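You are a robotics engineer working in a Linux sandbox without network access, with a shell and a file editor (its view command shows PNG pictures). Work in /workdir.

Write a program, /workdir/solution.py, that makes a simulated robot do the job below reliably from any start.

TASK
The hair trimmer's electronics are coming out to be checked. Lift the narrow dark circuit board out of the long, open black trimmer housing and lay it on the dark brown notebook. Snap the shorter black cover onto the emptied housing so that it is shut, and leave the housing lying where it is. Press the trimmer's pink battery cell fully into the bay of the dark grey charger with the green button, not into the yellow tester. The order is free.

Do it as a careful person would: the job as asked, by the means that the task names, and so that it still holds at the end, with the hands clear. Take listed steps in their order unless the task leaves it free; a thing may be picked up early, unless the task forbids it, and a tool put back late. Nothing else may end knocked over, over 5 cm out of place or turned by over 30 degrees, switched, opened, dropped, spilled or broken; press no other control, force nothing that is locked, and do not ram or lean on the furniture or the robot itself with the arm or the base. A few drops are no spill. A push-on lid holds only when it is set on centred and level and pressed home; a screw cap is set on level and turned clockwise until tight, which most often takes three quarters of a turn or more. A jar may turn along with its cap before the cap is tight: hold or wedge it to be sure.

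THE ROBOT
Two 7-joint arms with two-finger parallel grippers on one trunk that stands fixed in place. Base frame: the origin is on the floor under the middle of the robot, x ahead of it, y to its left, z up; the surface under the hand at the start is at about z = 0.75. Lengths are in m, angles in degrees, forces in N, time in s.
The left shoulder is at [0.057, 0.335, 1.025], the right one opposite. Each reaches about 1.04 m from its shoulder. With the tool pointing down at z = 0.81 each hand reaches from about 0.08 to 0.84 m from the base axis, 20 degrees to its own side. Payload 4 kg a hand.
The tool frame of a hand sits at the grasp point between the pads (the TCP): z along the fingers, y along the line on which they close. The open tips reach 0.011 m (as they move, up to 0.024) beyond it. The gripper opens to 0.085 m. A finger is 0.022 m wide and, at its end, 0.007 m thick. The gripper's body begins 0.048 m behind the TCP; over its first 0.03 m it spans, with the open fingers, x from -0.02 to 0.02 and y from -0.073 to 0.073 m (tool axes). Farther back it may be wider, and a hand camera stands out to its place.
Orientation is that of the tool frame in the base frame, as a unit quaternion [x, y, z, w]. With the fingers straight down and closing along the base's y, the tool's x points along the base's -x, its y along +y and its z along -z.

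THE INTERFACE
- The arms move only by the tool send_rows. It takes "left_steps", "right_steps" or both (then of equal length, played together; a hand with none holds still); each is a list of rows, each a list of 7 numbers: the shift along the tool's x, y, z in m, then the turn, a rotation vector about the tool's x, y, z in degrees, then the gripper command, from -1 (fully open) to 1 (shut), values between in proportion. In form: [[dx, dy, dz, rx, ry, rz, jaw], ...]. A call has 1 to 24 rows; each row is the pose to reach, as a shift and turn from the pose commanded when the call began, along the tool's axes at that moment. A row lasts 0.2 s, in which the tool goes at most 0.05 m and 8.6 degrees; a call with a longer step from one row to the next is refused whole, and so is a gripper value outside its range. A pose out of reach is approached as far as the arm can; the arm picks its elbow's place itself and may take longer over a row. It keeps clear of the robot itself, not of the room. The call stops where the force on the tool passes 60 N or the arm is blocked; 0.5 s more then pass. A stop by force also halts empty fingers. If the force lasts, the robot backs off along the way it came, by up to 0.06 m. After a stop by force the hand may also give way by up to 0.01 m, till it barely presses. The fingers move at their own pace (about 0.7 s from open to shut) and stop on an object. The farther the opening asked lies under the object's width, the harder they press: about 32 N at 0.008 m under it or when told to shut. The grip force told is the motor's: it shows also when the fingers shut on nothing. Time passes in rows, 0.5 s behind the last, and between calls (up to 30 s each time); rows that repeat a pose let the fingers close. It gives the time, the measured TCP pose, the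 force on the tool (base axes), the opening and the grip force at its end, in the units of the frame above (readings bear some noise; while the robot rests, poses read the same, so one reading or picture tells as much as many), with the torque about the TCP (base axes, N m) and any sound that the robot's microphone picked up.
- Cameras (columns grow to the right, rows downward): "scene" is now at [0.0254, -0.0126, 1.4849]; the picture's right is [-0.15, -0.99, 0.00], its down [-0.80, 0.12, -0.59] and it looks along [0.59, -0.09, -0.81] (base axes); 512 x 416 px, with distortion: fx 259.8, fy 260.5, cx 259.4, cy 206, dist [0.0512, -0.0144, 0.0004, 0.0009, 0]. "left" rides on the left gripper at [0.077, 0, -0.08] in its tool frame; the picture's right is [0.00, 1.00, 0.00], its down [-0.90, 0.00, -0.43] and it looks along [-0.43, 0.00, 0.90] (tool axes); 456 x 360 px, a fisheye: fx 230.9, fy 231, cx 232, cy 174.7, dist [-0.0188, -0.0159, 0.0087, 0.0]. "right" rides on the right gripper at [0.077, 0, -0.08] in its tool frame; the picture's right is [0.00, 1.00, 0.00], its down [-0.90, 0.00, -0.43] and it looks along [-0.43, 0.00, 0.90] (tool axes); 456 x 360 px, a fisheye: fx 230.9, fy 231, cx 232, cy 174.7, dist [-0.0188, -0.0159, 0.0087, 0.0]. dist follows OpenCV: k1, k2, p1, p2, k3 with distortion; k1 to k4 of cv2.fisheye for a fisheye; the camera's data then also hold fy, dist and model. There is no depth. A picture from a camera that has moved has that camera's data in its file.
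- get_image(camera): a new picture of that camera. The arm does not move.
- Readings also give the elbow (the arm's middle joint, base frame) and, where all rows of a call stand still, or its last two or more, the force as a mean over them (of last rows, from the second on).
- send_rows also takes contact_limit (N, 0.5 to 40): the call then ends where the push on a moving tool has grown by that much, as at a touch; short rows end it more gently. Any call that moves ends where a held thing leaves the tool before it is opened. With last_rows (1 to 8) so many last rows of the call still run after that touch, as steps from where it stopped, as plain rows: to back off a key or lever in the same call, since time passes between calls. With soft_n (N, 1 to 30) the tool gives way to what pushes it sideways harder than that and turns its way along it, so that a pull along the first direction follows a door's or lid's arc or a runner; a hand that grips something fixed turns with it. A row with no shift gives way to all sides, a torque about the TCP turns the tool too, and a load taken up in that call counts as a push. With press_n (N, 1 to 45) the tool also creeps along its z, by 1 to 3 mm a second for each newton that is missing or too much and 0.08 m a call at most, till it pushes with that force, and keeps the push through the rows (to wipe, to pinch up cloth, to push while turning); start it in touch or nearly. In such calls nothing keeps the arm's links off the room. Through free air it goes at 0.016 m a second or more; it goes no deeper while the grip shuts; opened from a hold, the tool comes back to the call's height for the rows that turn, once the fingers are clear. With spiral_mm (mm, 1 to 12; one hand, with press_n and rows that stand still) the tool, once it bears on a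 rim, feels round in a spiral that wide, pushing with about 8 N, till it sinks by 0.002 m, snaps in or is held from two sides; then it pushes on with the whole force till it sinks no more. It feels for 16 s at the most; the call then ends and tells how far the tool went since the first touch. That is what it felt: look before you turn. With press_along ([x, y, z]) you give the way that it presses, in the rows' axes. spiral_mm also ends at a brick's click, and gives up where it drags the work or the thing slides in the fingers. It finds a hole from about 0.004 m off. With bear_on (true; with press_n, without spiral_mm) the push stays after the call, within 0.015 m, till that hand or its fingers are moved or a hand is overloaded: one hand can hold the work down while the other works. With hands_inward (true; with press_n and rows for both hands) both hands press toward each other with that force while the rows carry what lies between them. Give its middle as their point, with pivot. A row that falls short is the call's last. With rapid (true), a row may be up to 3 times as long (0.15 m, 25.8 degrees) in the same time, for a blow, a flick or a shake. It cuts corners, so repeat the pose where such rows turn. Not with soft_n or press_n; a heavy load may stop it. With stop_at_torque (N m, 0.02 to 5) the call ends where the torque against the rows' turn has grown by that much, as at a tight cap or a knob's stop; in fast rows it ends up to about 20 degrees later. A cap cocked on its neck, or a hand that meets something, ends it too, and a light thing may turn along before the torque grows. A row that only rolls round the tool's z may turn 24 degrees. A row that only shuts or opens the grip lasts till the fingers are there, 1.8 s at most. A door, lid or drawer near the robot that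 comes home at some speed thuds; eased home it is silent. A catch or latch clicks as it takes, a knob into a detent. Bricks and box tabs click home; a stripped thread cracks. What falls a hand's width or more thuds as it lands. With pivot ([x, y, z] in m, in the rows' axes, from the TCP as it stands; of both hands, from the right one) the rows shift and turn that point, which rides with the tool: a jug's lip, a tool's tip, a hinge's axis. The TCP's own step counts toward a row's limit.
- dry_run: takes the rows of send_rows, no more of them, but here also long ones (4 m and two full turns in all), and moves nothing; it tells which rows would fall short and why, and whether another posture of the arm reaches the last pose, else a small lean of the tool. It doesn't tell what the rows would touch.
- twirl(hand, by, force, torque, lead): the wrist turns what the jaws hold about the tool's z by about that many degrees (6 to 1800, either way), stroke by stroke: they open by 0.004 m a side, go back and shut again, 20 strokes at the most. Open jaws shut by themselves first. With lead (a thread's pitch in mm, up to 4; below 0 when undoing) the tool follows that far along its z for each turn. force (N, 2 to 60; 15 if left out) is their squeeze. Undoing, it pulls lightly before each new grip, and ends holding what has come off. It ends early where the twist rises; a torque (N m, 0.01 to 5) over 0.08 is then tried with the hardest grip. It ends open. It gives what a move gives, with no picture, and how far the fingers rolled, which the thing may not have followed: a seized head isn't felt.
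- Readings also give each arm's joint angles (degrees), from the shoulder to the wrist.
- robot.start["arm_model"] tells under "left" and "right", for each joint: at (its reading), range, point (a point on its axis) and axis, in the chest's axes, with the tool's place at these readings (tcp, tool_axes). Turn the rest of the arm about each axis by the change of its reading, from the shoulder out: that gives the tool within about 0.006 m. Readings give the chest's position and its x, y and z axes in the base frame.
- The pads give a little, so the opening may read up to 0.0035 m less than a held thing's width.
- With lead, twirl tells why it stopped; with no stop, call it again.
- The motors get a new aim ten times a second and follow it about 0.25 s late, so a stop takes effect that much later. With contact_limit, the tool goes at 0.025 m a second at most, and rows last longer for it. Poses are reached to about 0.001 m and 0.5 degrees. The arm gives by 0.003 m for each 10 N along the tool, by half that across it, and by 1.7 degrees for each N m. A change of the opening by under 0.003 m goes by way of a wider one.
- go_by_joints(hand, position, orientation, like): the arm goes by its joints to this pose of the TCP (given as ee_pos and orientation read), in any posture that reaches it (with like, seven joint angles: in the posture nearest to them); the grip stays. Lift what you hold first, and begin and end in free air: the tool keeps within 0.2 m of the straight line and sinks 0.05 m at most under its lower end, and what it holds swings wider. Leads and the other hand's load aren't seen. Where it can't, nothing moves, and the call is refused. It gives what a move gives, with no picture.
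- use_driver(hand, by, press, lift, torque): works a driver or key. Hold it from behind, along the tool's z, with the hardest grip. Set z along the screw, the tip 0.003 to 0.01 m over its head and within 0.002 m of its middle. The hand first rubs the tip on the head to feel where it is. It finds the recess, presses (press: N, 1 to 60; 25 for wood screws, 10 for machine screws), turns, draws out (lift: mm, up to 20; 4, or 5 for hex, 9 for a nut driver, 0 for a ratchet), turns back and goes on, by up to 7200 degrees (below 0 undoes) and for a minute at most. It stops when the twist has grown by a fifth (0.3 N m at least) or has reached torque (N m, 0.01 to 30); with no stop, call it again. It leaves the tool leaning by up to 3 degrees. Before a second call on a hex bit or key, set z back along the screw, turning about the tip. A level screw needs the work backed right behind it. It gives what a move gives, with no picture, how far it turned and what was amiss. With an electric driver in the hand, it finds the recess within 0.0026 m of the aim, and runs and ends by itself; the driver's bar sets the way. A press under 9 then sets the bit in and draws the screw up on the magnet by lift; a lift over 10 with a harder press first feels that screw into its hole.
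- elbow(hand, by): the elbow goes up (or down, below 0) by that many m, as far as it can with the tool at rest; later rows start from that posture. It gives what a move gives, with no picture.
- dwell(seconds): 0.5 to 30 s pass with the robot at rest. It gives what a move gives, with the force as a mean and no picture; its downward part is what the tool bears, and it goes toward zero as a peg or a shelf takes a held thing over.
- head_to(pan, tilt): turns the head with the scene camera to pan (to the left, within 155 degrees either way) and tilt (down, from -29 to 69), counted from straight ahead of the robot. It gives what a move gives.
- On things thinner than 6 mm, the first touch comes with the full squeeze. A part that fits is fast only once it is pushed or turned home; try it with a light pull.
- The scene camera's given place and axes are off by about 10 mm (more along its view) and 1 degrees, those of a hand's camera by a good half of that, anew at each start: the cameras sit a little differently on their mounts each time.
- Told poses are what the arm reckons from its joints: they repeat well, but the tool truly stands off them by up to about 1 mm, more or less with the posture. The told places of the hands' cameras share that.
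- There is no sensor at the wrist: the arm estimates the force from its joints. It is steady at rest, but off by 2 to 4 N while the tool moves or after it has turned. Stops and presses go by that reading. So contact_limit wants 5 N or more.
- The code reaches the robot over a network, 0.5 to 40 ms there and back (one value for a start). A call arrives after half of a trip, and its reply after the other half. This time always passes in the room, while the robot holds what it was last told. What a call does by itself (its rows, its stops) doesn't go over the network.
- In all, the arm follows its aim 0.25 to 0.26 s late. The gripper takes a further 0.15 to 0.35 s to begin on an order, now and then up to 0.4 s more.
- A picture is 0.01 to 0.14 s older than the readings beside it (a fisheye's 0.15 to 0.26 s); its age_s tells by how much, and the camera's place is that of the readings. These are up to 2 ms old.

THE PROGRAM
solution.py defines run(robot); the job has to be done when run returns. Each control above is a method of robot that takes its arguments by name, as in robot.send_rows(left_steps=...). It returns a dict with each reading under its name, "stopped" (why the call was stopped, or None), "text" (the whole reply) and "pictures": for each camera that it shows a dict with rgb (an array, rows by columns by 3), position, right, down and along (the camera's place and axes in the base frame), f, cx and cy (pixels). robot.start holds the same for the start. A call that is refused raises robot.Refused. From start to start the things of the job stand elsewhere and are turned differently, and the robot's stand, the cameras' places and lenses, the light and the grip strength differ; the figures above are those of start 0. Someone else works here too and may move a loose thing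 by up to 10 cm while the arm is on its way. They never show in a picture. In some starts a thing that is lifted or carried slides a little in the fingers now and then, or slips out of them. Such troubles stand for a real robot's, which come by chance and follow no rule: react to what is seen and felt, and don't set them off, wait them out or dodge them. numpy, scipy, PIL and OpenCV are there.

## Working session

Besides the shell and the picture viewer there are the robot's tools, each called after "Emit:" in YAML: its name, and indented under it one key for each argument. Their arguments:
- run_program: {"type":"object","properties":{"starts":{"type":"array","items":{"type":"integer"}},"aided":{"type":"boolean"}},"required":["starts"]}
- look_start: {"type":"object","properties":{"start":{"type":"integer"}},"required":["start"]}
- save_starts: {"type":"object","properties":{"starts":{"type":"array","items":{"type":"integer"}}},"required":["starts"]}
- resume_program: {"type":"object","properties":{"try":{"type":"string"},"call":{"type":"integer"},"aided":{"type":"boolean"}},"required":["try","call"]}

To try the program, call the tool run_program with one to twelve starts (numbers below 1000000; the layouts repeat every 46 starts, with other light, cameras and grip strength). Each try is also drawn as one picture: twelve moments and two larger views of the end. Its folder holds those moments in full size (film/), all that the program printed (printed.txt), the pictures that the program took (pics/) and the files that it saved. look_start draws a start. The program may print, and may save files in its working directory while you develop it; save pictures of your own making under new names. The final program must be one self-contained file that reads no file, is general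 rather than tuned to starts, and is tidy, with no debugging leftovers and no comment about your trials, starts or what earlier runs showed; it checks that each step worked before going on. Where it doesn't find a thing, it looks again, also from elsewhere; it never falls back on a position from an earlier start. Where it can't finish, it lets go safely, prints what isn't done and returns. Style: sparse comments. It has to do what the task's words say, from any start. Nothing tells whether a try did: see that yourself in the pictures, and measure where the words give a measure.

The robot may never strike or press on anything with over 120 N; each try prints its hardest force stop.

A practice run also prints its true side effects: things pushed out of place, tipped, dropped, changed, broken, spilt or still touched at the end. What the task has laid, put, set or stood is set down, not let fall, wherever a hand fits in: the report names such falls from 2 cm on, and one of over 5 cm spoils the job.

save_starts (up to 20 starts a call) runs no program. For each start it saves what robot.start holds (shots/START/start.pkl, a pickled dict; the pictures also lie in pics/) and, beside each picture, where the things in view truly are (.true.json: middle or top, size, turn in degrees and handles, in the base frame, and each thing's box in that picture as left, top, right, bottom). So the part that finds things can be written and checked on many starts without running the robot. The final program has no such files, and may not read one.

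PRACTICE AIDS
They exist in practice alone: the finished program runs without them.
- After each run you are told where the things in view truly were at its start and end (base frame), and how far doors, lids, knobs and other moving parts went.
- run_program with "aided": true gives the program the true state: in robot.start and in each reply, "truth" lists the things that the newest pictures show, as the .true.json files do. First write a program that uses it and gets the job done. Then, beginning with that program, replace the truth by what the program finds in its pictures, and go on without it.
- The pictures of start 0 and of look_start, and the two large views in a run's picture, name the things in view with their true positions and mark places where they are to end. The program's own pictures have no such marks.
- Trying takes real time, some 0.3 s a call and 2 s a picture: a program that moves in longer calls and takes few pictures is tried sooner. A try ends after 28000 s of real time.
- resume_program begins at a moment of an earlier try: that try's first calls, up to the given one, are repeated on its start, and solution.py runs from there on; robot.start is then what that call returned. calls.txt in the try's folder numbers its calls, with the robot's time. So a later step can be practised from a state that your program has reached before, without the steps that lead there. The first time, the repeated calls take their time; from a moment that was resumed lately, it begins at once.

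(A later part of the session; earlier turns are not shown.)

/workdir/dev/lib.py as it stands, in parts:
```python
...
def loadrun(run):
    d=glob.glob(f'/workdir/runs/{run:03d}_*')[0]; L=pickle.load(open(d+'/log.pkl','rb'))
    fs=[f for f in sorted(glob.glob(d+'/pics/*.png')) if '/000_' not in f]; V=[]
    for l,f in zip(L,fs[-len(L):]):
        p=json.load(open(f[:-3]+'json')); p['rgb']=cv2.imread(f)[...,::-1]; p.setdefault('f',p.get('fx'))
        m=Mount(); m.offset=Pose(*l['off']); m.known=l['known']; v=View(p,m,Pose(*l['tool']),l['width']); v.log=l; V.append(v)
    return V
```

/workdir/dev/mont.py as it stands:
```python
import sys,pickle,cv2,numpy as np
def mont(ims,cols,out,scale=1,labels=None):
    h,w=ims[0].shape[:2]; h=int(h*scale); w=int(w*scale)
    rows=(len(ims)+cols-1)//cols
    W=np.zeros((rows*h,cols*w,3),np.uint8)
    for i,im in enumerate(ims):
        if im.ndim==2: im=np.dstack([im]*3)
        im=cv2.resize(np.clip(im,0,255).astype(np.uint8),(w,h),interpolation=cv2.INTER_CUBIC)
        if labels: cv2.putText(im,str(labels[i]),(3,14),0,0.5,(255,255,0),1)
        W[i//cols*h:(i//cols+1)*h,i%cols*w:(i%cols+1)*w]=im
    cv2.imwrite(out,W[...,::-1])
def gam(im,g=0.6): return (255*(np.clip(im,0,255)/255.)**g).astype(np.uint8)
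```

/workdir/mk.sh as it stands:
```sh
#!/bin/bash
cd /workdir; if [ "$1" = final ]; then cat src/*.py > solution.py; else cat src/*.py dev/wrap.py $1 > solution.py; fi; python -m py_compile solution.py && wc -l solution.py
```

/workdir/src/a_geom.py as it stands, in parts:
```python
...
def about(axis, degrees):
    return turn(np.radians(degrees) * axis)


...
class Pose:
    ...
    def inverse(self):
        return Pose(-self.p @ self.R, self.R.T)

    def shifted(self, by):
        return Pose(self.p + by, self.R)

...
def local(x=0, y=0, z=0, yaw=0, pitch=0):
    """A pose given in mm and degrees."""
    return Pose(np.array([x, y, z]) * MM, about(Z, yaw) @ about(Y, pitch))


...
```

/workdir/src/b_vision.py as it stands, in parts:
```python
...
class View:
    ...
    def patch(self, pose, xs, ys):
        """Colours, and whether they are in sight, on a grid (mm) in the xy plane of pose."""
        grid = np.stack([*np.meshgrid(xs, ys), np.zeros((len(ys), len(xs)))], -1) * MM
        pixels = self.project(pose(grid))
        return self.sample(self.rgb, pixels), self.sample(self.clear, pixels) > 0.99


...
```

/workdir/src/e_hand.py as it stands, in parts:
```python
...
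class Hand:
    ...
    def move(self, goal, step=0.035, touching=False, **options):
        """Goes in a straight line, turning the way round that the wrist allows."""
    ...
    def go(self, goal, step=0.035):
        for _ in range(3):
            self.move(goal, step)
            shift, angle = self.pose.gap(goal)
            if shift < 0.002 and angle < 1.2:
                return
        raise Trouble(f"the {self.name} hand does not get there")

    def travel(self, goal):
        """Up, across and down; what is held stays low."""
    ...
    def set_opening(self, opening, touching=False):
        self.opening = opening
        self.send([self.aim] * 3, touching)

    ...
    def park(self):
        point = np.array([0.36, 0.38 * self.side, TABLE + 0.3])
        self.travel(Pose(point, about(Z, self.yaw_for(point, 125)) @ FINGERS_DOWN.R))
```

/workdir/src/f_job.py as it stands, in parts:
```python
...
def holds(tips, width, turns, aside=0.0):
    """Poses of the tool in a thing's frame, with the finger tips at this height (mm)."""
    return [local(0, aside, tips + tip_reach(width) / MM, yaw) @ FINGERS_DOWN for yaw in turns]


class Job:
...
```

```bash
cd /workdir && cat src/f_job.py; cat dev/wrap.py dev/lib.py dev/sv.py
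```

```text
# ---------------------------------------------------------------- the job

BOARD_BED = local(24.5, 0, 2)
COVER_SEAT = local(22, 0, 13.3)
BAY = local(0, 16.8, 7)


def holds(tips, width, turns, aside=0.0):
    """Poses of the tool in a thing's frame, with the finger tips at this height (mm)."""
    return [local(0, aside, tips + tip_reach(width) / MM, yaw) @ FINGERS_DOWN for yaw in turns]


class Job:
    def __init__(self, robot):
        self.left, self.right = Hand(robot, "left"), Hand(robot, "right")
        self.housing = Thing("housing", HOUSING_OUTLINE, local(), (66, 18, 0, 14), (3, 0.1, 0.1), (0.18, 0.025), dark)
        self.notebook = Thing("notebook", NOTEBOOK_OUTLINE, local(), (53, 74, 0, 11), (3, 0.1, 0.1), (0.28, 0.04),
                              brown, 3.0)
        self.charger = Thing("charger", CHARGER_OUTLINE, local(z=25), (52, 38, -24, 13), (4, 4, 4), (0.18, 0.035), dark)
        self.board = Thing("board", BOARD_OUTLINE, local(z=2), (44, 13, 0, 16), (6, 0.1, 3), (0.16, 0.015), dark, 1.0)
        self.cover = Thing("cover", COVER_OUTLINE + COVER_REST, local(z=4.5, pitch=5), (45, 16.5, -3, 12),
                           (6, 0.1, 3), (0.16, 0.04), dark, held_outline=COVER_OUTLINE)
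        self.cell = Thing("cell", cell_outline, local(z=7), (22, 7, -7, 7), (4, 0.1, 0.5), (0.15, 0.077), pink, 1.8)
        self.board.play = [4, 1, 2, 0.5, 5, 1]
        self.cover.play = [6, 0.5, 2, 0.1, 3, 1]
        self.cell.play = [6, 0.3, 0.7, 0.1, 0.7, 0.2]
        self.surveys = []
        self.snapped = False

    def confirm(self, hand, thing, guess):
        """Looks closely at where a thing is thought to be."""
        point, yaw = guess.p, hand.yaw_for(guess.p, 125)
        for _ in range(3):
            view = hand.look(np.array([*point[:2], TABLE + thing.rest.p[2]]), yaw, thing.sight[0] + 0.03, 0.035)
            likeness, pose = thing.sightings(view)[0]
            centred = np.linalg.norm((pose.p - point)[:2]) < 0.03
            if likeness > 0.75 and centred:
                thing.pose, thing.views = pose, [view]
                return True
            if likeness < 0.45 or not hand.reaches(pose.p):
                break
            point, yaw = pose.p, hand.yaw_for(pose.p, 60) if centred else yaw
        return False

    def wide_views(self, hand, near):
        spots = [(x, y * hand.side) for x, y in ((0.38, 0.16), (0.57, 0.3), (0.38, -0.06), (0.33, 0.38), (0.56, 0.04))]
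        if near is None:
            yield from self.surveys[::-1]
        else:
            spots.insert(0, near.p[:2])
        for spot in spots:
            point = np.array([*spot, TABLE])
            self.surveys.append(hand.look(point, hand.yaw_for(point, 125), 0.38, pitch=12))
            yield self.surveys[-1]

    def find(self, hand, thing):
        if thing.pose is not None and hand.reaches(thing.pose.p) and self.confirm(hand, thing, thing.pose):
            return
        sightings, refuted = [], []

        def check(least):
            for likeness, pose in sorted(sightings, key=lambda pair: -pair[0]):
                if likeness > least and len(refuted) < 4 and all(pose.gap(other)[0] > 0.03 for other in refuted):
                    if self.confirm(hand, thing, pose):
                        return True
                    refuted.append(pose)
            return False

        near = thing.pose if thing.pose is not None and hand.reaches(thing.pose.p) else None
        for view in self.wide_views(hand, near):
            for likeness, pose in thing.sightings(view):
                if thing is self.cover and pose.gap(self.housing.pose)[0] < 0.04:
                    likeness *= 0.8
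                if hand.reaches(pose.p):
                    sightings.append((likeness, pose))
            if check(0.82):
                return
        if not check(0.55):
            raise Trouble(f"the {thing.name} is not to be seen")

    def examine(self, hand, thing, yaw):
        """Measures a thing from two opposite sides, ending at this yaw."""
        thing.settle([hand.look(thing.pose.p, yaw + back, *thing.sight) for back in (180, 0)], (12, 8, 5, 3, 2))

    def calibrate(self, hand):
        """Finds how the hand's camera sits, from views all round the housing."""
        housing = self.housing
        self.find(hand, housing)
        fits = []
        for roll, height, before, pitch in ((125, 0.165, 0.03, 0), (55, 0.175, -0.01, 22), (-35, 0.165, 0.03, 0),
                                            (-35, 0.25, -0.04, 22), (-100, 0.17, 0.0, 12), (20, 0.16, 0.04, -5)):
            point = np.array([*housing.pose.p[:2], TABLE])
            view = hand.look(point, hand.yaw_for(point, roll), height, before, pitch)
            near = [pose for _, pose in housing.sightings(view) if abs(wrap(pose.yaw - housing.pose.yaw)) < 10]
            fits.append(max((housing.fit([view], pose) for pose in near[:1] + [housing.pose]), key=lambda f: f.match))
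        views = [fit.views[0] for fit in fits]
        joint = housing.fit(views, Pose(point, housing.pose.R), ())
        joint.traces = [fit.traces[0] for fit in fits]
        joint.solve((30, 15, 8, 4, 2, 1, 0.5), calibrate=True)
        joint.refine((4, 2, 2), calibrate=True)
        if joint.matches.min() < 0.55 or np.abs(joint.shifts).max() > 0.001:
            hand.mount.offset = Pose([0, 0, 0])
            raise Trouble("the housing does not look the same from all sides")
        hand.mount.known = True
        housing.pose, housing.views = joint.pose, views

    def pick(self, hand, thing, hold, width, opening, squeeze):
        hand.opening = opening
        hand.travel(thing.pose @ hold @ local(z=-32))
        if not thing.still_there(hand.view()):
            raise Trouble(f"the {thing.name} has been moved")
        goal = thing.pose @ hold
        hand.go(goal @ local(z=-18), 0.01)
        if not hand.move(goal, 0.004, contact_limit=8):
            hand.withdraw()
            raise Trouble(f"the fingers met something at the {thing.name}")
        hand.set_opening(squeeze, touching=True)
        if abs(hand.width - width) > 0.003:
            hand.set_opening(opening, touching=True)
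            hand.withdraw()
            raise Trouble(f"the fingers missed the {thing.name}")
        hand.load, hand.grip, hand.held_width, hand.source = thing, hold.inverse(), hand.width, goal
        hand.go(goal.shifted(0.02 * Z), 0.005)

    def bring(self, hand, target, seat, gaps, within=0.002):
        """Brings the held thing over its seat on the target; tells the tool's pose with the thing seated."""
        def goal():
            return target.pose @ seat @ hand.grip.inverse()

        stage = 0
        for _ in range(9):
            hand.travel(goal().shifted(gaps[stage] * target.pose.R[:, 2]))
            if not target.still_there(hand.view(), within):
                self.find(hand, target)
                self.examine(hand, target, (target.pose @ seat @ hand.grip.inverse()).yaw)
                stage = 0
                continue
            shift, angle = hand.pose.gap(goal().shifted(gaps[stage] * target.pose.R[:, 2]))
            if stage == len(gaps) - 1 and shift < within and angle < 1000 * within:
                return goal()
            stage = min(stage + 1, len(gaps) - 1)
        raise Trouble(f"the {hand.load.name} cannot be lined up with the {target.name}")

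    def easiest(self, hand, options, *places):
        return min(options, key=lambda hold: max(abs(hand.roll(place @ hold)) for place in places))

    def push_home(self, hand, top, yaw, force):
        """Presses with the shut fingers on a point of a thing."""
        goal = top @ local(z=tip_reach(0) / MM, yaw=yaw) @ FINGERS_DOWN
        hand.opening = 0.0
        hand.travel(goal @ local(z=-20))
        hand.set_opening(0.0)
        short = hand.press(goal, force, start=8, early=8)
        hand.withdraw()
        return short

    def board_is_on_notebook(self):
        ends = (self.notebook.pose.inverse() @ self.board.pose)(self.board.corners * [0.75, 1, 0]) / MM
        return np.all(np.abs(ends[:, :2]) < self.notebook.box[:2]) and np.all(np.abs(ends[:, 2] - 11) < 6)

    def lay_board(self):
        hand, board, notebook = self.right, self.board, self.notebook
        self.left.park()
        if not hand.mount.known:
            self.calibrate(hand)
        if board.pose is None:
            board.pose = self.housing.pose @ BOARD_BED
        self.find(hand, notebook)
        self.find(hand, board)
        if self.board_is_on_notebook():
            return
        options = holds(10.5, 0.0484, (-90, 90), 1.0)
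        hold = options[0] if abs(hand.roll(board.pose @ options[0])) < 150 else options[1]
        self.examine(hand, board, (board.pose @ hold).yaw)
        self.pick(hand, board, hold, 0.0484, 0.056, 0.043)
        yaw = hand.yaw_for(notebook.pose.p, 125) - hold.yaw - notebook.pose.yaw
        hand.lay_down(self.bring(hand, notebook, local(z=11, yaw=yaw), [0.025], 0.012))
        self.find(hand, notebook)
        self.find(hand, board)
        if not self.board_is_on_notebook():
            raise Trouble("the board does not lie on the notebook")

    def cover_error(self):
        """How far (mm) the cover is off its seat, across and in height."""
        seat = (self.housing.pose @ COVER_SEAT).inverse()
        error = ((seat @ self.cover.pose)(self.cover.corners) - self.cover.corners) / MM
        return np.abs(error[:, :2]).max(), np.abs(error[:, 2]).max()

    def shut_housing(self):
        hand, cover, housing = self.left, self.cover, self.housing
        self.right.park()
        if not hand.mount.known:
            self.calibrate(hand)
        self.find(hand, cover)
        hold = self.easiest(hand, holds(1.3, 0.0324, (0, 180)), cover.pose, housing.pose)
        self.examine(hand, cover, (cover.pose @ hold).yaw)
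        self.pick(hand, cover, hold, 0.0324, 0.043, 0.0)
        for _ in range(3):
            goal = self.bring(hand, housing, COVER_SEAT, [0.028, 0.012], 0.0015)
            short = hand.press(goal, 24)
            self.snapped = "snap" in hand.heard
            if self.snapped:
                break
            hand.withdraw(20)
        else:
            raise Trouble("the cover does not snap on")
        hand.release(0.043)
        self.examine(hand, cover, goal.yaw)
        housing.settle(cover.views)
        print("cover error", self.cover_error())

    def plus_end(self):
        """1 or -1: the end of the cell that has the white ring."""
        whiteness = {}
        for view in self.cell.views:
            end = np.sign(self.cell.pose.inverse()(view.camera.p)[0])
            grid = np.linspace(-5, 5, 21)
            face = view.patch(self.cell.pose @ local(end * 21.4, pitch=90), grid, grid)[0].min(axis=2)
            radius = np.hypot(*np.meshgrid(grid, grid))
            whiteness[end] = np.median(face[(radius > 3.5) & (radius < 5)]) / view.brightness
        print("whiteness", whiteness)
        return max(whiteness, key=whiteness.get)

    def charge_cell(self):
        hand, cell, charger = self.left, self.cell, self.charger
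        self.right.park()
        if not hand.mount.known:
            self.calibrate(hand)
        self.find(hand, charger)
        self.examine(hand, charger, hand.yaw_for(charger.pose.p, 110))
        self.find(hand, cell)
        self.examine(hand, cell, cell.pose.yaw)
        if self.plus_end() < 0:
            cell.pose = cell.pose @ local(yaw=180)
        hold = self.easiest(hand, holds(-3.8, 0.014, (0, 180)), cell.pose, charger.pose @ BAY)
        self.pick(hand, cell, hold, 0.014, 0.023, 0.0)
        for _ in range(3):
            goal = self.bring(hand, charger, BAY, [0.028, 0.016], 0.0015)
            short = hand.press(goal, 17, start=12, early=99)
            if short < 4.5:
                break
            hand.withdraw(20)
        else:
            raise Trouble("the cell does not go into the bay")
        hand.release(0.022)
        charger.settle([hand.view()])
        self.push_home(hand, charger.pose @ BAY @ local(z=7), hold.yaw, 18)
        self.examine(hand, charger, goal.yaw)
        cell.pose = charger.pose @ BAY
        cell.settle(charger.views)
        print("cell in bay", ((charger.pose @ BAY).inverse() @ cell.pose).p / MM)

    def put_back(self):
        for hand in (self.left, self.right):
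            if hand.load:
                hand.travel(hand.source.shifted(0.025 * Z))
                hand.lay_down(hand.source)

    def attempt(self, step, tries=5):
        for _ in range(tries):
            try:
                self.put_back()
                step()
                return True
            except Trouble as trouble:
                print(f"Trying again: {trouble}.")
        return False


def run(robot):
    job = Job(robot)
    emptied = job.attempt(job.lay_board)
    if not emptied:
        print("Not done: the board is not on the notebook.")
    if not (emptied and job.attempt(job.shut_housing)):
        print("Not done: the cover is not on the housing.")
    if not job.attempt(job.charge_cell):
        print("Not done: the cell is not in the charger.")
    job.attempt(job.left.park, 2)
    job.attempt(job.right.park, 2)


# ---- dev logging
import pickle, time as _time
LOG = []
def _ps(P): return f"({P.p[0]*1000:.1f} {P.p[1]*1000:.1f} {P.p[2]*1000:.1f}) y{P.yaw:.1f} t{P.tilt:.1f}"
def _rel(P): return f"({P.p[0]*1000:.1f} {P.p[1]*1000:.1f} {P.p[2]*1000:.1f}) r{np.degrees(turn_of(P.R)).round(1).tolist()}"
STATE = dict(calls=0, t=0)
def _hook(cls, name, after):
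    f = getattr(cls, name)
    def g(self, *a, **k):
        try: r = f(self, *a, **k)
        except Trouble as e:
            if name != 'view': print(f"[{STATE['calls']} v{len(LOG)-1}] {name} FAILED {e}")
            raise
        m = after(self, r, *a, **k)
        if m: print(f"[{STATE['calls']} v{len(LOG)-1}] {m}")
        return r
    setattr(cls, name, g)
def _read(self, r, reply):
    STATE['calls'] += 1; STATE['t'] = reply.get('time')
    odd = [l for l in reply['text'].splitlines() if 'heard' in l or 'reach' in l or 'itself' in l]
    if reply.get('stopped') or odd: return f"   {self.name} stopped={reply.get('stopped')} {[o[:150] for o in odd]} at {_ps(self.pose)} j7 {self.wrist}"
_hook(Hand, 'read', _read)
def _view(self, v):
    STATE['calls'] += 1
    LOG.append(dict(hand=self.name, tool=(v.tool.p, v.tool.R), width=v.opening, off=(self.mount.offset.p, self.mount.offset.R), known=self.mount.known, load=self.load.name if self.load else None))
    if self.load: return f"   grip {self.load.name} {_rel(Pose(self.grip.p, FINGERS_DOWN.R @ self.grip.R))} sure {self.sure} m{STATE.get('gm', 0):.2f} w{self.width}"
_hook(Hand, 'view', _view)
_hook(Job, 'confirm', lambda s, r, h, t, g: f"confirm {t.name} {r} from {_ps(g)} -> {_ps(t.pose) if r else ''} {STATE.get('like')}")
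def _sight(s, r, v): STATE['like'] = [round(float(l), 2) for l, p in r[:3]]
_hook(Thing, 'sightings', _sight)
def _fit(s, r, *a, **k): STATE['fit'] = r
_hook(Thing, 'fit', _fit)
_hook(Thing, 'settle', lambda s, r, *a: f"   settle {s.name} {_ps(s.pose)} m{STATE['fit'].matches.round(2).tolist()} sh{np.abs(STATE['fit'].shifts).max()*1000:.2f}")
_hook(Thing, 'still_there', lambda s, r, *a: None if r else f"still_there {s.name} NO {_ps(STATE['fit'].pose)} m{STATE['fit'].match:.2f}")
_hook(Job, 'calibrate', lambda s, r, h: f"calibrate {h.name} {_rel(h.mount.offset)} housing {_ps(s.housing.pose)} m{STATE['fit'].matches.round(2).tolist()} sh{np.abs(STATE['fit'].shifts).max()*1000:.2f} sw{STATE['fit'].swell:.2f}")
_hook(Job, 'pick', lambda s, r, h, t, *a: f"pick {t.name} w{h.width} j7 {h.wrist}")
_hook(Hand, 'press', lambda s, r, *a, **k: f"press short {r:.1f} heard '{s.heard}' {STATE.pop('trace', '')}")
_hook(Hand, 'lay_down', lambda s, r, g: f"lay_down goal {_ps(g)}")
def _send(s, r, path, touching=False, **k):
    if touching and len(path) == 2: STATE['trace'] = STATE.get('trace', '') + f" {s.pose.p[2]*1000:.1f}:{s.force[2]:.0f}"
_hook(Hand, 'send', _send)
_mg = Hand.measure_grip
def _mg2(self, view):
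    _mg(self, view); STATE['gm'] = Fit([view], self.load.held_outline, self.pose @ self.grip, [1e-3] * 6, None, (2,)).match
Hand.measure_grip = _mg2
_run = run
def run(robot):
    try: _run(robot)
    finally: pickle.dump(LOG, open('log.pkl', 'wb'))
import sys,glob,pickle,json
sys.path.insert(0,'/workdir/dev')
from mont import *
exec(compile(''.join(open(f).read() for f in sorted(glob.glob('/workdir/src/*.py'))),'sol','exec'))
def save(im,p): cv2.imwrite(p,np.ascontiguousarray(im[...,::-1]))
def mkview(pic,mount): return View(pic,mount,Pose(pic['p'],pic['R']),pic['width'])
def mount0():
    he,D,pts=pickle.load(open('/workdir/dev/cal7.pkl','rb')); m=Mount(); m.offset=Pose(he[:3],turn(he[3:6])); m.known=True; return m
def draw(fit,i=0,k=3,crop=True,mask=False):
    v=fit.views[i]; im=cv2.resize(gam(v.rgb*((0.6+0.4*v.clear[...,None]) if mask else 1),0.55),None,fx=k,fy=k,interpolation=cv2.INTER_CUBIC); t=fit.traces[i]
    if not len(t): return im
    at=v.project(fit.pose(t[:,:3])+fit.shifts[i])
    for a,f,m in zip(at,t,fit.misses[i]):
        cv2.circle(im,tuple(((a+.5)*k*4-2).astype(int)),5,(0,255,0) if abs(m)<f[8] else (255,0,0),-1,cv2.LINE_AA,2)
    if crop:
        c=((at.min(0)+at.max(0))/2*k).astype(int); h=int(np.ptp(at,axis=0).max()*k/2+15*k)
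        im=np.pad(im,((h,h),(h,h),(0,0)))[max(c[1],0):max(c[1],0)+2*h,max(c[0],0):max(c[0],0)+2*h]; im=cv2.resize(im,(440,440),interpolation=cv2.INTER_AREA)
    return im
def ps(P): return f"{np.round(P.p*1000,2).tolist()} yaw {P.yaw:.2f} tilt {P.tilt:.2f}"
def things():
    return dict(housing=Thing("housing", HOUSING_OUTLINE, local(), (66, 18, 0, 14), (1.5, 0.1),is_dark),
      cover=Thing("cover", COVER_OUTLINE+COVER_REST, local(z=4.5,pitch=5), (45, 16.5, -3, 12), (1.5, 0.5),is_dark),
      cell=Thing("cell", cell_outline, local(z=7), (22, 7, -7, 7), (1, 0.1),is_pink),
      charger=Thing("charger", CHARGER_OUTLINE, local(z=25), (52, 38, -24, 13), (4, 4),is_dark),
      notebook=Thing("notebook", NOTEBOOK_OUTLINE, local(), (53, 74, 0, 11), (1.5, 0.1),is_dark,3),
      board=Thing("board", BOARD_OUTLINE, local(z=2), (44, 13, 0, 16), (2, 1),is_dark,1.0))
TN=dict(housing='trimmer housing',cover='trimmer cover',cell='battery cell',charger='cell charger',notebook='dark notebook',board='circuit board')
def loadrun(run):
    d=glob.glob(f'/workdir/runs/{run:03d}_*')[0]; L=pickle.load(open(d+'/log.pkl','rb'))
    fs=[f for f in sorted(glob.glob(d+'/pics/*.png')) if '/000_' not in f]; V=[]
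    for l,f in zip(L,fs[-len(L):]):
        p=json.load(open(f[:-3]+'json')); p['rgb']=cv2.imread(f)[...,::-1]; p.setdefault('f',p.get('fx'))
        m=Mount(); m.offset=Pose(*l['off']); m.known=l['known']; v=View(p,m,Pose(*l['tool']),l['width']); v.log=l; V.append(v)
    return V
from lib import *
V=loadrun(int(sys.argv[1])); I=[int(a) for a in sys.argv[2:]]
mont([gam(V[i].rgb,0.7) for i in I],min(3,len(I)),'a.png',1 if len(I)>2 else 1.5,[f'v{i} {V[i].log["hand"]}' for i in I])
```

```bash
cd /workdir && ls runs dev shots | head -120; sed -n 1,60p runs/015_start0/printed.txt | cut -c1-220; cat dev/mont.py
```

```text
dev:
a.png
b.png
ba0.py
base.py
c.png
cal7.pkl
det0.py
det1.py
e1.py
e2.py
e3.py
e4.py
e5.py
e6.py
e7.py
geo.py
lib.py
m0.png
m1.png
m2.png
m3.png
mont.py
rim.py
shape1.py
shape2.py
shape3.py
shape4.py
shape5.py
shape6.py
shape7.py
st.py
summ.py
summ2.py
sv.py
wrap.py

runs:
002_start1
005_start0
006_start0
007_start0
008_start0
009_start0
010_start0
011_start0
012_start0
013_start0
014_start0
015_start0

shots:
0
1
10
11
12
13
14
15
16
17
18
19
2
20
21
22
23
24
25
26
27
28
29
3
30
31
32
33
34
35
36
37
38
39
4
40
41
42
43
44
45
46
47
48
49
5
50
51
52
53
54
55
56
57
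58
59
6
7
8
9
[7 v1] confirm housing True from (366.2 4.5 750.1) y90.6 t0.0 -> (367.1 2.0 753.0) y90.2 t0.0 [0.97, 0.88, 0.59]
[27 v7] calibrate right (-0.6 0.5 4.6) r[-0.4, -0.3, 0.3] housing (371.1 1.1 749.5) y90.2 t0.0 m[0.62, 0.86, 0.72, 0.95, 0.81, 0.97] sh0.19 sw-0.15
[30 v8] confirm notebook True from (391.5 -351.7 750.9) y133.9 t0.0 -> (391.8 -351.3 749.3) y133.9 t0.0 [1.0, 1.0, 0.51]
[33 v9] confirm board True from (371.0 25.6 751.5) y90.2 t0.0 -> (370.3 26.0 751.2) y90.1 t0.8 [0.86, 0.33, 0.32]
[43 v11]    settle board (370.7 25.5 751.5) y90.2 t0.4 m[0.97, 0.9] sh0.29
[47 v12]    settle board (370.8 25.7 751.6) y90.2 t0.1 m[0.96, 0.9, 0.79] sh0.41
[51 v12] pick board w0.0481 j7 113.2
[53 v12]    right stopped=stopped in row 12 (right hand): the held thing left the tool; the commanded pose is now the measured one [] at (382.1 -178.1 819.2) y-20.4 t0.2 j7 117.5
[53 v12] send FAILED the board slipped out of the fingers
Trying again: the board slipped out of the fingers.
[57 v13] confirm notebook True from (391.8 -351.3 749.3) y133.9 t0.0 -> (391.4 -351.1 749.9) y133.9 t0.0 [1.0, 1.0, 0.43]
[60 v14] confirm board False from (383.1 -178.3 752.0) y0.0 t0.0 ->  [0.42, 0.41, 0.4]
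[72 v19]    right stopped=None ['right hand out of reach, approached as far as the arm can: row 13 (row 13: joint 6 at its end (1 is at the shoulder); short by 0.024 m and 2.0 degrees'] at (605.0 -64.0 1034.0) y-6.8 t11.
[73 v19]    right stopped=None ['right hand out of reach, approached as far as the arm can: row 1 (row 1: joint 6 at its end (1 is at the shoulder); short by 0.022 m and 2.0 degrees)'] at (605.6 -62.5 1034.2) y-6.2 t11.8
[74 v19]    right stopped=None ['right hand out of reach, approached as far as the arm can: row 1 (row 1: joint 6 at its end (1 is at the shoulder); short by 0.02 m and 2.0 degrees)'] at (606.0 -60.4 1034.1) y-6.2 t11.8 
Trying again: the right hand does not get there.
[77 v20] confirm notebook True from (391.4 -351.1 749.9) y133.9 t0.0 -> (391.1 -351.2 749.8) y133.9 t0.0 [1.0, 1.0, 0.45]
[80 v21] confirm board False from (383.1 -178.3 752.0) y0.0 t0.0 ->  [0.43, 0.36, 0.32]
[92 v26]    right stopped=None ['right hand out of reach, approached as far as the arm can: row 13 (row 13: joint 6 at its end (1 is at the shoulder); short by 0.024 m and 2.0 degrees'] at (604.7 -64.5 1034.7) y-6.6 t11.
[93 v26]    right stopped=None ['right hand out of reach, approached as far as the arm can: row 1 (row 1: joint 6 at its end (1 is at the shoulder); short by 0.022 m and 2.0 degrees)'] at (605.1 -62.6 1034.4) y-6.6 t11.8
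[94 v26]    right stopped=None ['right hand out of reach, approached as far as the arm can: row 1 (row 1: joint 6 at its end (1 is at the shoulder); short by 0.021 m and 2.0 degrees)'] at (606.5 -60.5 1034.5) y-6.2 t11.3
Trying again: the right hand does not get there.
[97 v27] confirm notebook True from (391.1 -351.2 749.8) y133.9 t0.0 -> (392.3 -351.2 750.0) y133.8 t0.0 [1.0, 1.0, 0.49]
[100 v28] confirm board False from (383.1 -178.3 752.0) y0.0 t0.0 ->  [0.38, 0.34, 0.34]
[112 v33]    right stopped=None ['right hand out of reach, approached as far as the arm can: row 13 (row 13: joint 6 at its end (1 is at the shoulder); short by 0.024 m and 2.0 degrees'] at (604.8 -63.5 1033.9) y-6.6 t12
[113 v33]    right stopped=None ['right hand out of reach, approached as far as the arm can: row 1 (row 1: joint 6 at its end (1 is at the shoulder); short by 0.021 m and 2.0 degrees)'] at (605.3 -62.0 1033.7) y-6.6 t11.
[114 v33]    right stopped=None ['right hand out of reach, approached as far as the arm can: row 1 (row 1: joint 6 at its end (1 is at the shoulder); short by 0.02 m and 2.0 degrees)'] at (605.7 -60.1 1033.6) y-6.0 t11.4
Trying again: the right hand does not get there.
[118 v34] confirm notebook True from (392.3 -351.2 750.0) y133.8 t0.0 -> (391.5 -351.2 750.2) y133.8 t0.0 [1.0, 1.0, 0.48]
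[125 v36] confirm board False from (383.1 -178.3 752.0) y0.0 t0.0 ->  [0.31, 0.3, 0.2]
[137 v41]    right stopped=None ['right hand out of reach, approached as far as the arm can: row 13 (row 13: joint 6 at its end (1 is at the shoulder); short by 0.024 m and 2.0 degrees'] at (604.0 -63.5 1035.5) y-6.7 t11
[138 v41]    right stopped=None ['right hand out of reach, approached as far as the arm can: row 1 (row 1: joint 6 at its end (1 is at the shoulder); short by 0.022 m and 2.0 degrees)'] at (605.5 -63.0 1034.4) y-6.7 t11.
[139 v41]    right stopped=None ['right hand out of reach, approached as far as the arm can: row 1 (row 1: joint 6 at its end (1 is at the shoulder); short by 0.021 m and 2.0 degrees)'] at (606.0 -61.0 1033.8) y-6.1 t11.
Trying again: the right hand does not get there.
Not done: the board is not on the notebook.
Not done: the cover is not on the housing.
[143 v42] confirm housing True from (371.1 1.1 749.5) y90.2 t0.0 -> (368.9 0.9 754.6) y90.4 t0.0 [0.95, 0.89, 0.61]
[163 v48] calibrate left (1.5 -1.3 4.6) r[-0.3, 0.0, 0.1] housing (370.8 1.7 751.1) y90.6 t0.0 m[0.95, 0.82, 0.83, 0.93, 0.94, 0.93] sh0.33 sw-0.23
[170 v51] confirm charger True from (606.3 362.5 780.4) y18.1 t1.2 -> (606.4 362.2 776.4) y17.9 t0.8 [0.98, 0.59, 0.44]
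[176 v53]    settle charger (606.6 362.4 776.1) y17.9 t0.6 m[0.97, 0.98] sh0.49
[179 v54] confirm cell True from (386.8 235.3 758.2) y86.4 t0.1 -> (386.1 233.3 758.9) y87.3 t0.1 [1.0, 1.0, 0.42]
[189 v56]    settle cell (386.5 233.3 758.7) y87.3 t0.4 m[1.0, 1.0] sh0.10
whiteness {np.float64(1.0): np.float32(0.29884332), np.float64(-1.0): np.float32(0.6944633)}
[191 v57]    settle cell (386.5 233.2 758.6) y-92.6 t0.5 m[1.0, 1.0, 0.99] sh0.09
[195 v57] pick cell w0.014 j7 55.1
[199 v58]    grip cell (2.0 0.0 20.6) r[0.1, 0.0, -179.9] sure True m0.91 w0.0137
[199 v58]    settle charger (606.8 362.4 775.9) y17.9 t0.6 m[0.97, 0.98, 1.0] sh0.48
[201 v59]    grip cell (2.0 -0.0 20.6) r[0.1, 0.0, -179.9] sure True m1.00 w0.0137
[201 v59]    settle charger (606.8 362.4 775.6) y17.9 t0.5 m[0.97, 0.98, 1.0, 1.0] sh0.54
[216 v59] press short 1.0 heard ''  814.9:1 814.3:3 813.6:4 809.9:-1 809.8:3 808.7:3 806.6:4 805.2:4 804.2:5 804.2:8 804.2:9 804.1:13 804.1:14 804.1:17
[219 v60]    settle charger (606.1 362.1 775.8) y18.0 t0.5 m[0.99] sh0.00
[237 v60] press short -2.9 heard ''  820.5:-0 818.0:-0 817.1:-1 814.9:0 813.8:0 812.8:1 811.3:1 811.0:4 810.9:6 810.9:7 810.8:11 810.8:14 810.8:16 810.8:18
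[245 v62]    settle charger (606.2 362.1 775.9) y17.8 t0.7 m[0.97, 0.99] sh0.24
[245 v62]    settle cell (601.4 377.0 783.0) y17.8 t0.7 m[1.0, 1.0] sh0.23
cell in bay [-0.03375306 -1.26132116  0.21144344]
import sys,pickle,cv2,numpy as np
def mont(ims,cols,out,scale=1,labels=None):
    h,w=ims[0].shape[:2]; h=int(h*scale); w=int(w*scale)
    rows=(len(ims)+cols-1)//cols
    W=np.zeros((rows*h,cols*w,3),np.uint8)
    for i,im in enumerate(ims):
        if im.ndim==2: im=np.dstack([im]*3)
        im=cv2.resize(np.clip(im,0,255).astype(np.uint8),(w,h),interpolation=cv2.INTER_CUBIC)
        if labels: cv2.putText(im,str(labels[i]),(3,14),0,0.5,(255,255,0),1)
        W[i//cols*h:(i//cols+1)*h,i%cols*w:(i%cols+1)*w]=im
    cv2.imwrite(out,W[...,::-1])
def gam(im,g=0.6): return (255*(np.clip(im,0,255)/255.)**g).astype(np.uint8)
```

```bash
cd /workdir && cat shots/0/pics/000_scene.true.json | head -c 5000; cat dev/base.py | head -80
```

```text
{"time_s": 0.0, "things": [{"name": "circuit board", "centre": [0.37, 0.022, 0.76], "size": [0.084, 0.024, 0.016], "yaw": 90.0, "tilt": 0, "foot_top_z": [0.752, 0.768], "box": [216, 259, 244, 269]}, {"name": "dark notebook", "centre": [0.391, -0.351, 0.755], "size": [0.105, 0.148, 0.01], "yaw": 134.0, "tilt": 0, "foot_top_z": [0.75, 0.76], "box": [318, 240, 362, 266]}, {"name": "trimmer housing", "centre": [0.37, 0.001, 0.757], "size": [0.132, 0.035, 0.014], "yaw": 90.0, "tilt": 0, "foot_top_z": [0.75, 0.764], "box": [215, 253, 259, 272]}, {"name": "battery cell", "centre": [0.386, 0.233, 0.757], "size": [0.044, 0.014, 0.014], "yaw": -93.0, "tilt": 0, "foot_top_z": [0.75, 0.764], "box": [150, 267, 166, 274]}, {"name": "cell charger bay", "top": [0.601, 0.378, 0.774], "size": [0.046, 0.016], "yaw": 18.0}, {"name": "contact cleaner nozzle",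 "centre": [0.584, -0.366, 0.964], "handles": [[0.584, -0.358, 0.971]], "moves": "slides", "axis": [0.0, 0.0, -1.0], "now": -0.0, "shut_open": [0.0, 0.003], "box": [341, 145, 378, 152]}, {"name": "charger button", "centre": [0.581, 0.341, 0.775], "handles": [[0.581, 0.341, 0.776]], "moves": "slides", "axis": [0.0, 0.0, -1.0], "now": -0.0, "shut_open": [0.0, 0.001]}, {"name": "contact cleaner can", "centre": [0.584, -0.358, 0.853], "size": [0.056, 0.056, 0.201], "yaw": 90.0, "tilt": 0, "foot_top_z": [0.753, 0.954], "box": [321, 149, 351, 200]}, {"name": "computer mouse", "centre": [0.585, -0.2, 0.772], "size": [0.063, 0.112, 0.038], "yaw": 174.0, "tilt": 0, "foot_top_z": [0.753, 0.791], "box": [271, 189, 302, 205]}, {"name": "cell charger cord", "centre": [0.538, 0.401, 0.763], "corners": [[0.509, 0.348, 0.762], [0.556, 0.345, 0.759], [0.575, 0.466, 0.776], [0.574, 0.467, 0.762]], "top_z": 0.776, "box": [85, 226, 128, 243]}, {"name": "cell charger", "centre": [0.606, 0.362, 0.768], "size": [0.104, 0.076, 0.037], "yaw": 18.0, "tilt": 0, "foot_top_z": [0.75, 0.787], "box": [107, 199, 138, 232]}, {"name": "cell charger plug", "centre": [0.575, 0.477, 0.806], "size": [0.036, 0.04, 0.043], "yaw": 0.0, "tilt": 90, "foot_top_z": [0.786, 0.826], "box": [71, 212, 87, 227]}, {"name": "flux tin lid", "centre": [0.584, -0.098, 0.768], "size": [0.051, 0.051, 0.007], "yaw": 90.0, "tilt": 0, "foot_top_z": [0.765, 0.772], "box": [251, 195, 265, 208]}, {"name": "stubby screwdriver", "centre": [0.518, -0.26, 0.766], "size": [0.095, 0.036, 0.033], "yaw": 95.0, "tilt": 0, "foot_top_z": [0.75, 0.783], "handles": [[0.52, -0.286, 0.766]], "box": [294, 203, 321, 215]}, {"name": "flux brush", "centre": [0.518, -0.103, 0.754], "size": [0.136, 0.012, 0.008], "yaw": -92.0, "tilt": 0, "foot_top_z": [0.75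, 0.758], "box": [243, 215, 282, 223]}, {"name": "flux tin", "centre": [0.584, -0.098, 0.761], "size": [0.048, 0.048, 0.017], "yaw": 90.0, "tilt": 0, "foot_top_z": [0.753, 0.77], "box": [251, 204, 265, 209]}]}import numpy as np, cv2, pickle, json
from scipy.spatial.transform import Rotation as Rot

def down(yaw, pitch=0.0):
    return Rot.from_euler('z', yaw, degrees=True).as_matrix() @ np.diag([-1.0, 1.0, -1.0]) @ Rot.from_euler('y', pitch, degrees=True).as_matrix()

class Arm:
    def __init__(s, robot, name):
        s.robot, s.name = robot, name
        s.jaw = -1.0
        s.read(robot.start)
        s.cp, s.cR = s.p.copy(), s.R.copy()
    def read(s, r):
        s.r = r
        s.p = np.array(r[s.name + '_ee_pos'], float)
        s.R = Rot.from_quat(r[s.name + '_orientation']).as_matrix()
        s.width = r[s.name + '_grip_width']
        s.force = np.array(r[s.name + '_force'], float)
        s.q = r[s.name + '_joint angles']
    def send(s, rows, **kw):
        r = s.robot.send_rows(**{s.name + '_steps': [list(map(float, x)) for x in rows]}, **kw)
        s.read(r)
        s.cp = s.cp + s.cR @ np.array(rows[-1][:3]); s.cR = s.cR @ Rot.from_rotvec(rows[-1][3:6], degrees=True).as_matrix()
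        if r['stopped'] or np.linalg.norm(s.cp - s.p) > 0.02:
            s.cp, s.cR = s.p.copy(), s.R.copy()
        return r
    def move(s, p, R=None, jaw=None, step=0.04, turn=8.0, hold=1, **kw):
        R = s.cR if R is None else R
        if jaw is not None: s.jaw = jaw
        for _ in range(6):
            d = s.cR.T @ (np.array(p) - s.cp)
            w = Rot.from_matrix(s.cR.T @ R).as_rotvec(degrees=True)
            n = max(1, int(np.ceil(max(np.linalg.norm(d) / step, np.linalg.norm(w) / turn))))
            r = s.send([[*(d * min(i, n) / n), *(w * min(i, n) / n), s.jaw] for i in range(1, min(n + hold, 24) + 1)], **kw)
            if n <= 24 or r['stopped']: break
        return r
    def exact(s, p, R=None, n=3):
        R = s.cR if R is None else R
        for _ in range(n):
            e = np.array(p) - s.p; dR = R @ s.R.T
            if np.linalg.norm(e) < 0.00025 and np.linalg.norm(Rot.from_matrix(dR).as_rotvec(degrees=True)) < 0.2: break
            s.move(s.cp + e, dR @ s.cR, step=0.01)
    def grip(s, width, n=1):
        s.jaw = float(np.clip(1 - 2 * width / 0.085, -1, 1))
        return s.send([[0]*6 + [s.jaw]] * n)
    def log(s, tag=''):
        print(tag, 't', s.r['time'], 'p', s.p.round(4).tolist(), 'cmd-p', ((s.cp - s.p) * 1000).round(1).tolist(), 'dR', Rot.from_matrix(s.cR @ s.R.T).as_rotvec(degrees=True).round(2).tolist(), 'F', s.force.tolist(), 'w', s.width, s.r[s.name + '_grip_force'], *[l[:110] for l in s.r['text'].split('\n') if l.split(':')[0] not in KEYS and 'mean force' not in l])
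KEYS = {'time', 'chest position', 'chest axes', 'head pan, tilt', 'pictures', 'truth'} | {h + k for h in ('left', 'right') for k in ('_ee_pos', '_orientation', '_force', '_ft_torque', '_grip_width', '_grip_force', '_joint angles', '_elbow', " joints allow a turn about the tool's z of")}

SH = []
def snap(robot, arm, tag):
    r = robot.get_image(camera=arm.name)
    pic = dict(r['pictures'][arm.name]); pic['tag'] = tag; pic['hand'] = arm.name
    pic['p'] = arm.p.copy(); pic['R'] = arm.R.copy(); pic['truth'] = r.get('truth'); pic['width'] = arm.width; pic['q'] = arm.q
    SH.append(pic)
    pickle.dump(SH, open('shots.pkl', 'wb'))
    return pic
def truth(r, name):
    for x in r['truth']:
        if x['name'] == name: return x
def look(robot, A, tag, T, yaw, pitch, alpha, ztip, dmin=0.04):
    R = down(yaw, pitch)
    a = np.radians(25.5 - alpha)
    ray = R @ np.array([-np.sin(a), 0, np.cos(a)])
    d = dmin
    while True:
        p = np.array(T) - d * ray - R @ np.array([0.077, 0, -0.08])
        low = min((p + R @ np.array(x))[2] for x in ([0.011, 0, 0.011], [-0.011, 0, 0.011], [0.1, 0, -0.075], [-0.04,0,-0.05], [0.04,0,-0.05]))
        if low > ztip: break
        d += 0.001
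    A.move(p, R, hold=2); A.log(f'{tag} {yaw} {pitch} d={d:.3f} q7={A.q[6]}')
    return snap(robot, A, tag)
def ext(w):
    s = np.sin(np.radians(40)) - (0.085 - w) / 2 / 0.057
    return 0.011 + 0.057 * (np.sqrt(1 - s * s) - np.cos(np.radians(40)))
def jaw(w): return float(np.clip(1 - 2 * w / 0.085, -1, 1))
def tr(r, *names):
    for n in names:
        t = truth(r, n)
        if t: print('   T', n, t.get('centre', t.get('top')), t.get('yaw'), t.get('tilt'), t.get('now', ''))
```

```bash
cd /workdir/dev && python - <<'E'
from lib import *
V=loadrun(15)
ims=[]
for i in (9,10,11,12):
    v=V[i]
    P=Pose([0.3708,0.0257,0.7516+0.004],about(Z,90.2))
    rgb,_=v.patch(P,np.arange(-70,55,0.125),np.arange(25,-25,-0.125))
    ims.append(gam(rgb,0.6))
mont(ims,1,'a.png',0.8)
E
cat e7.py | head -60
```

```text
def run(robot):
    L = Arm(robot, 'left'); L.jaw = 1
    P = np.array([0.3706, 0.0218, 0.764 + 0.0245])
    Rg = down(89.2)
    L.move(P + [0, 0, 0.03], Rg, hold=2)
    L.move(P + [0, 0, 0.012], hold=2)
    p = shot(robot, L, 'above', 'trimmer cover', 'trimmer housing')
    for off in OFFS:
        c = np.array(truth(p, 'trimmer cover')['centre']); h = np.array(truth(p, 'trimmer housing')['centre'])
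        if L.width < 0.02: break
        P = L.p + (h + [0, 0.022, 0.011] - c) + np.r_[off, 0] * 0.001
        L.exact(P + [0, 0, 0.007], Rg); print('OFF', off, L.p)
        shot(robot, L, 'above', 'trimmer cover', 'trimmer housing')
        out = []; f0 = L.force[2]
        for i in range(12):
            r = L.move(L.cp + [0, 0, -0.0015], step=0.001, hold=1)
            out.append('%.1f:%.0f%s' % ((L.p[2] - P[2]) * 1000, L.force[2] - f0, ' SNAP' if 'snap' in r['text'] else ''))
            if 'snap' in r['text'] or L.force[2] - f0 > (17 if L.p[2] - P[2] < 0.002 else 8): break
        print(*out, L.width, L.force)
        shot(robot, L, 'touch', 'trimmer cover', 'trimmer housing')
        if 'snap' in r['text']: break
        L.move(P + [0, 0, 0.012], step=0.003, hold=2)
        p = snap(robot, L, 'up')
```

View /workdir/dev/a.png

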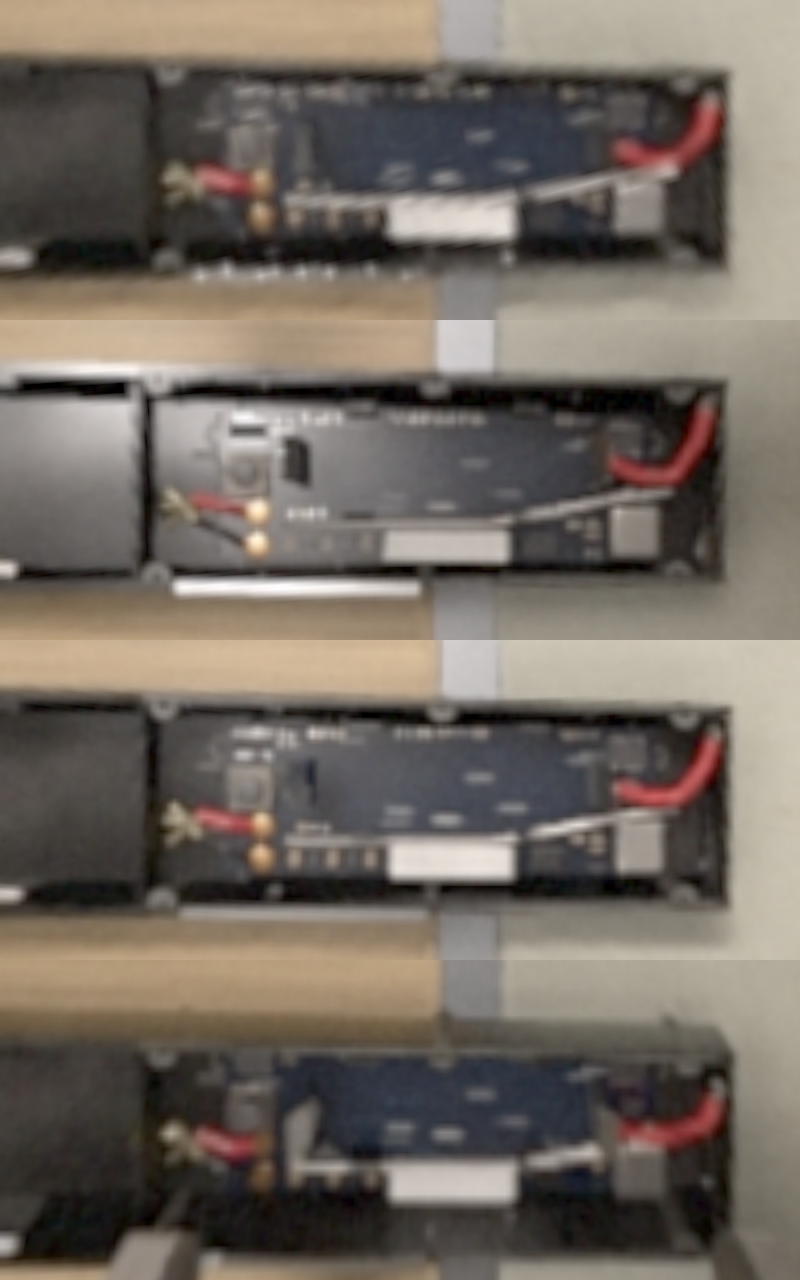

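```bash
cd /workdir && sed -n 44,58p runs/015_start0/calls.txt | cut -c1-300; ls runs/015_start0 runs/015_start0/film; ls runs/015_start0/pics | head -30; cat dev/e5.py | head -50
```

```text
44 74.6 s send_rows
45 74.7 s get_image
46 75.9 s send_rows
47 77.6 s send_rows
48 79.1 s send_rows
49 80.7 s send_rows
50 81.6 s send_rows
51 84.5 s send_rows
52 85.4 s send_rows
53 87.0 s send_rows
54 89.2 s send_rows
55 89.2 s get_image
56 92.8 s send_rows
57 93.7 s send_rows
58 93.7 s get_image
runs/015_start0:
calls.txt
film
film.png
log.pkl
pics
printed.txt
solution.py

runs/015_start0/film:
00_0s.png
01_21s.png
02_51s.png
03_73s.png
04_98s.png
05_123s.png
06_159s.png
07_195s.png
08_248s.png
09_316s.png
10_395s.png
11_440s.png
000_left.json
000_left.png
000_right.json
000_right.png
000_scene.json
000_scene.png
003_right.json
003_right.png
006_right.json
006_right.png
008_right.json
008_right.png
013_right.json
013_right.png
018_right.json
018_right.png
021_right.json
021_right.png
025_right.json
025_right.png
030_right.json
030_right.png
034_right.json
034_right.png
038_right.json
038_right.png
044_right.json
044_right.png
050_right.json
050_right.png
def run(robot):
    L = Arm(robot, 'left'); R = Arm(robot, 'right'); L.jaw = 1
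    P = np.array([0.3706, 0.0218, 0.764 + 0.0245])
    Rg = down(89.2)
    L.move(P + [0, 0, 0.03], Rg, hold=2)
    L.move(P + [0, 0, 0.012], hold=2)
    p = shot(robot, L, 'above', 'trimmer cover', 'trimmer housing'); L.log()
    c = truth(p, 'trimmer cover')['centre']
    P[1] = L.p[1] + 0.023 - c[1]; P[2] = L.p[2] + 0.7655 - c[2]
    Rg = down(89.8)
    L.exact(P + [0, 0, 0.006], Rg); L.log('above')
    shot(robot, L, 'above', 'trimmer cover', 'trimmer housing')
    for i in range(9):
        L.move(L.cp + [0, 0, -0.002], step=0.001, hold=2); L.log('down')
        shot(robot, L, 'touch', 'trimmer cover', 'trimmer housing')
    L.move(L.cp + [0, 0, 0.025], step=0.002); L.log('pull')
    shot(robot, L, 'pull', 'trimmer cover', 'trimmer housing')
```

```bash
cd /workdir && for r in 006 007 008; do echo == $r; grep -n -i "board\|grip\|lift" runs/${r}_start0/printed.txt | cut -c1-220 | head -30; done
```

```text
== 006
== 007
== 008
3:   T circuit board [0.37, 0.022, 0.76] 90.0 0 
6:   T circuit board [0.37, 0.022, 0.76] 90.0 0 
8:grip t 11.6 p [0.3699, 0.0254, 0.7837] cmd-p [-0.1, 0.1, -0.2] dR [-0.34, 0.0, 0.0] F [-1.5, -1.2, 4.1] w 0.0484 12.3 
9:   T circuit board [0.37, 0.022, 0.76] 90.0 0 
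11:   T circuit board spring contact [0.367, 0.003, 0.759] None None -0.0006
12:lift t 13.8 p [0.3702, 0.0252, 0.8031] cmd-p [-0.4, 0.3, 0.4] dR [-0.11, 0.0, 0.0] F [-2.7, 1.1, 1.1] w 0.0484 11.7 
13:   T circuit board [0.37, 0.022, 0.779] 90.0 1 
15:lift t 15.2 p [0.3702, 0.0252, 0.8633] cmd-p [-0.4, 0.3, 0.2] dR [-0.23, 0.0, 0.0] F [-4.0, 2.4, -0.3] w 0.0484 12.3 
16:   T circuit board [0.371, 0.022, 0.839] 90.0 1 
19:   T circuit board [0.388, -0.354, 0.81] 45.0 4 
22:   T circuit board [0.388, -0.354, 0.772] 45.0 3 
25:   T circuit board [0.389, -0.353, 0.77] 45.0 0 
35:grip t 51.2 p [0.3203, 0.152, 0.7796] cmd-p [-0.3, 0.5, 0.6] dR [-0.22, 0.16, -0.17] F [-0.9, -1.0, 1.1] w 0.0324 32.1 
```

```bash
cd /workdir && cat > dev/x1.py <<'E'
def T(robot, name, cam='right'):
    r = robot.get_image(camera=cam)
    out = [(t['name'][-7:], t['centre'], t.get('yaw'), t.get('tilt'), t.get('now')) for t in r['truth'] if name in t['name']]
    return out
def run(robot):
    job = Job(robot); h = job.right; job.left.park()
    t = [t for t in robot.start['truth'] if t['name'] == 'circuit board'][0]
    B = Pose([t['centre'][0], t['centre'][1] + 0.0035, 0.752], about(Z, 90))
    hold = holds(10.5, 0.0484, (-90,), 1.0)[0]
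    h.opening = 0.056
    h.travel(B @ hold @ local(z=-32)); h.go(B @ hold @ local(z=-5), 0.01)
    f0 = h.force[2]; out = []
    for d in np.arange(-1, 9, 1.0):
        h.move(B @ hold @ local(z=d), touching=True); out.append(f"{(B@hold).inverse()(h.pose.p)[2]*1000:.1f}:{h.force[2]-f0:.0f}")
        if h.force[2] - f0 > 7: break
    print(*out, T(robot, 'circuit board'))
    d = (B@hold).inverse()(h.pose.p)[2]*1000 - 1
    h.go(B @ hold @ local(z=d), 0.002)
    for w in (0.044, 0.042, 0.0):
        h.set_opening(w, True); print(w, h.width, h.force, T(robot, 'circuit board'))
    h.go(h.aim.shifted(0.03 * Z), 0.005); print(h.width, T(robot, 'circuit board'))
    h.go(Pose(h.aim.p - 0.15 * Y, about(Z, -30) @ h.aim.R), 0.02); print(h.width, h.pose.p, T(robot, 'circuit board'))
    h.go(Pose(h.aim.p - 0.15 * Y, about(Z, -30) @ h.aim.R), 0.02); print(h.width, h.pose.p, T(robot, 'circuit board'))
E
./mk.sh dev/x1.py
```

```text
955 solution.py
```

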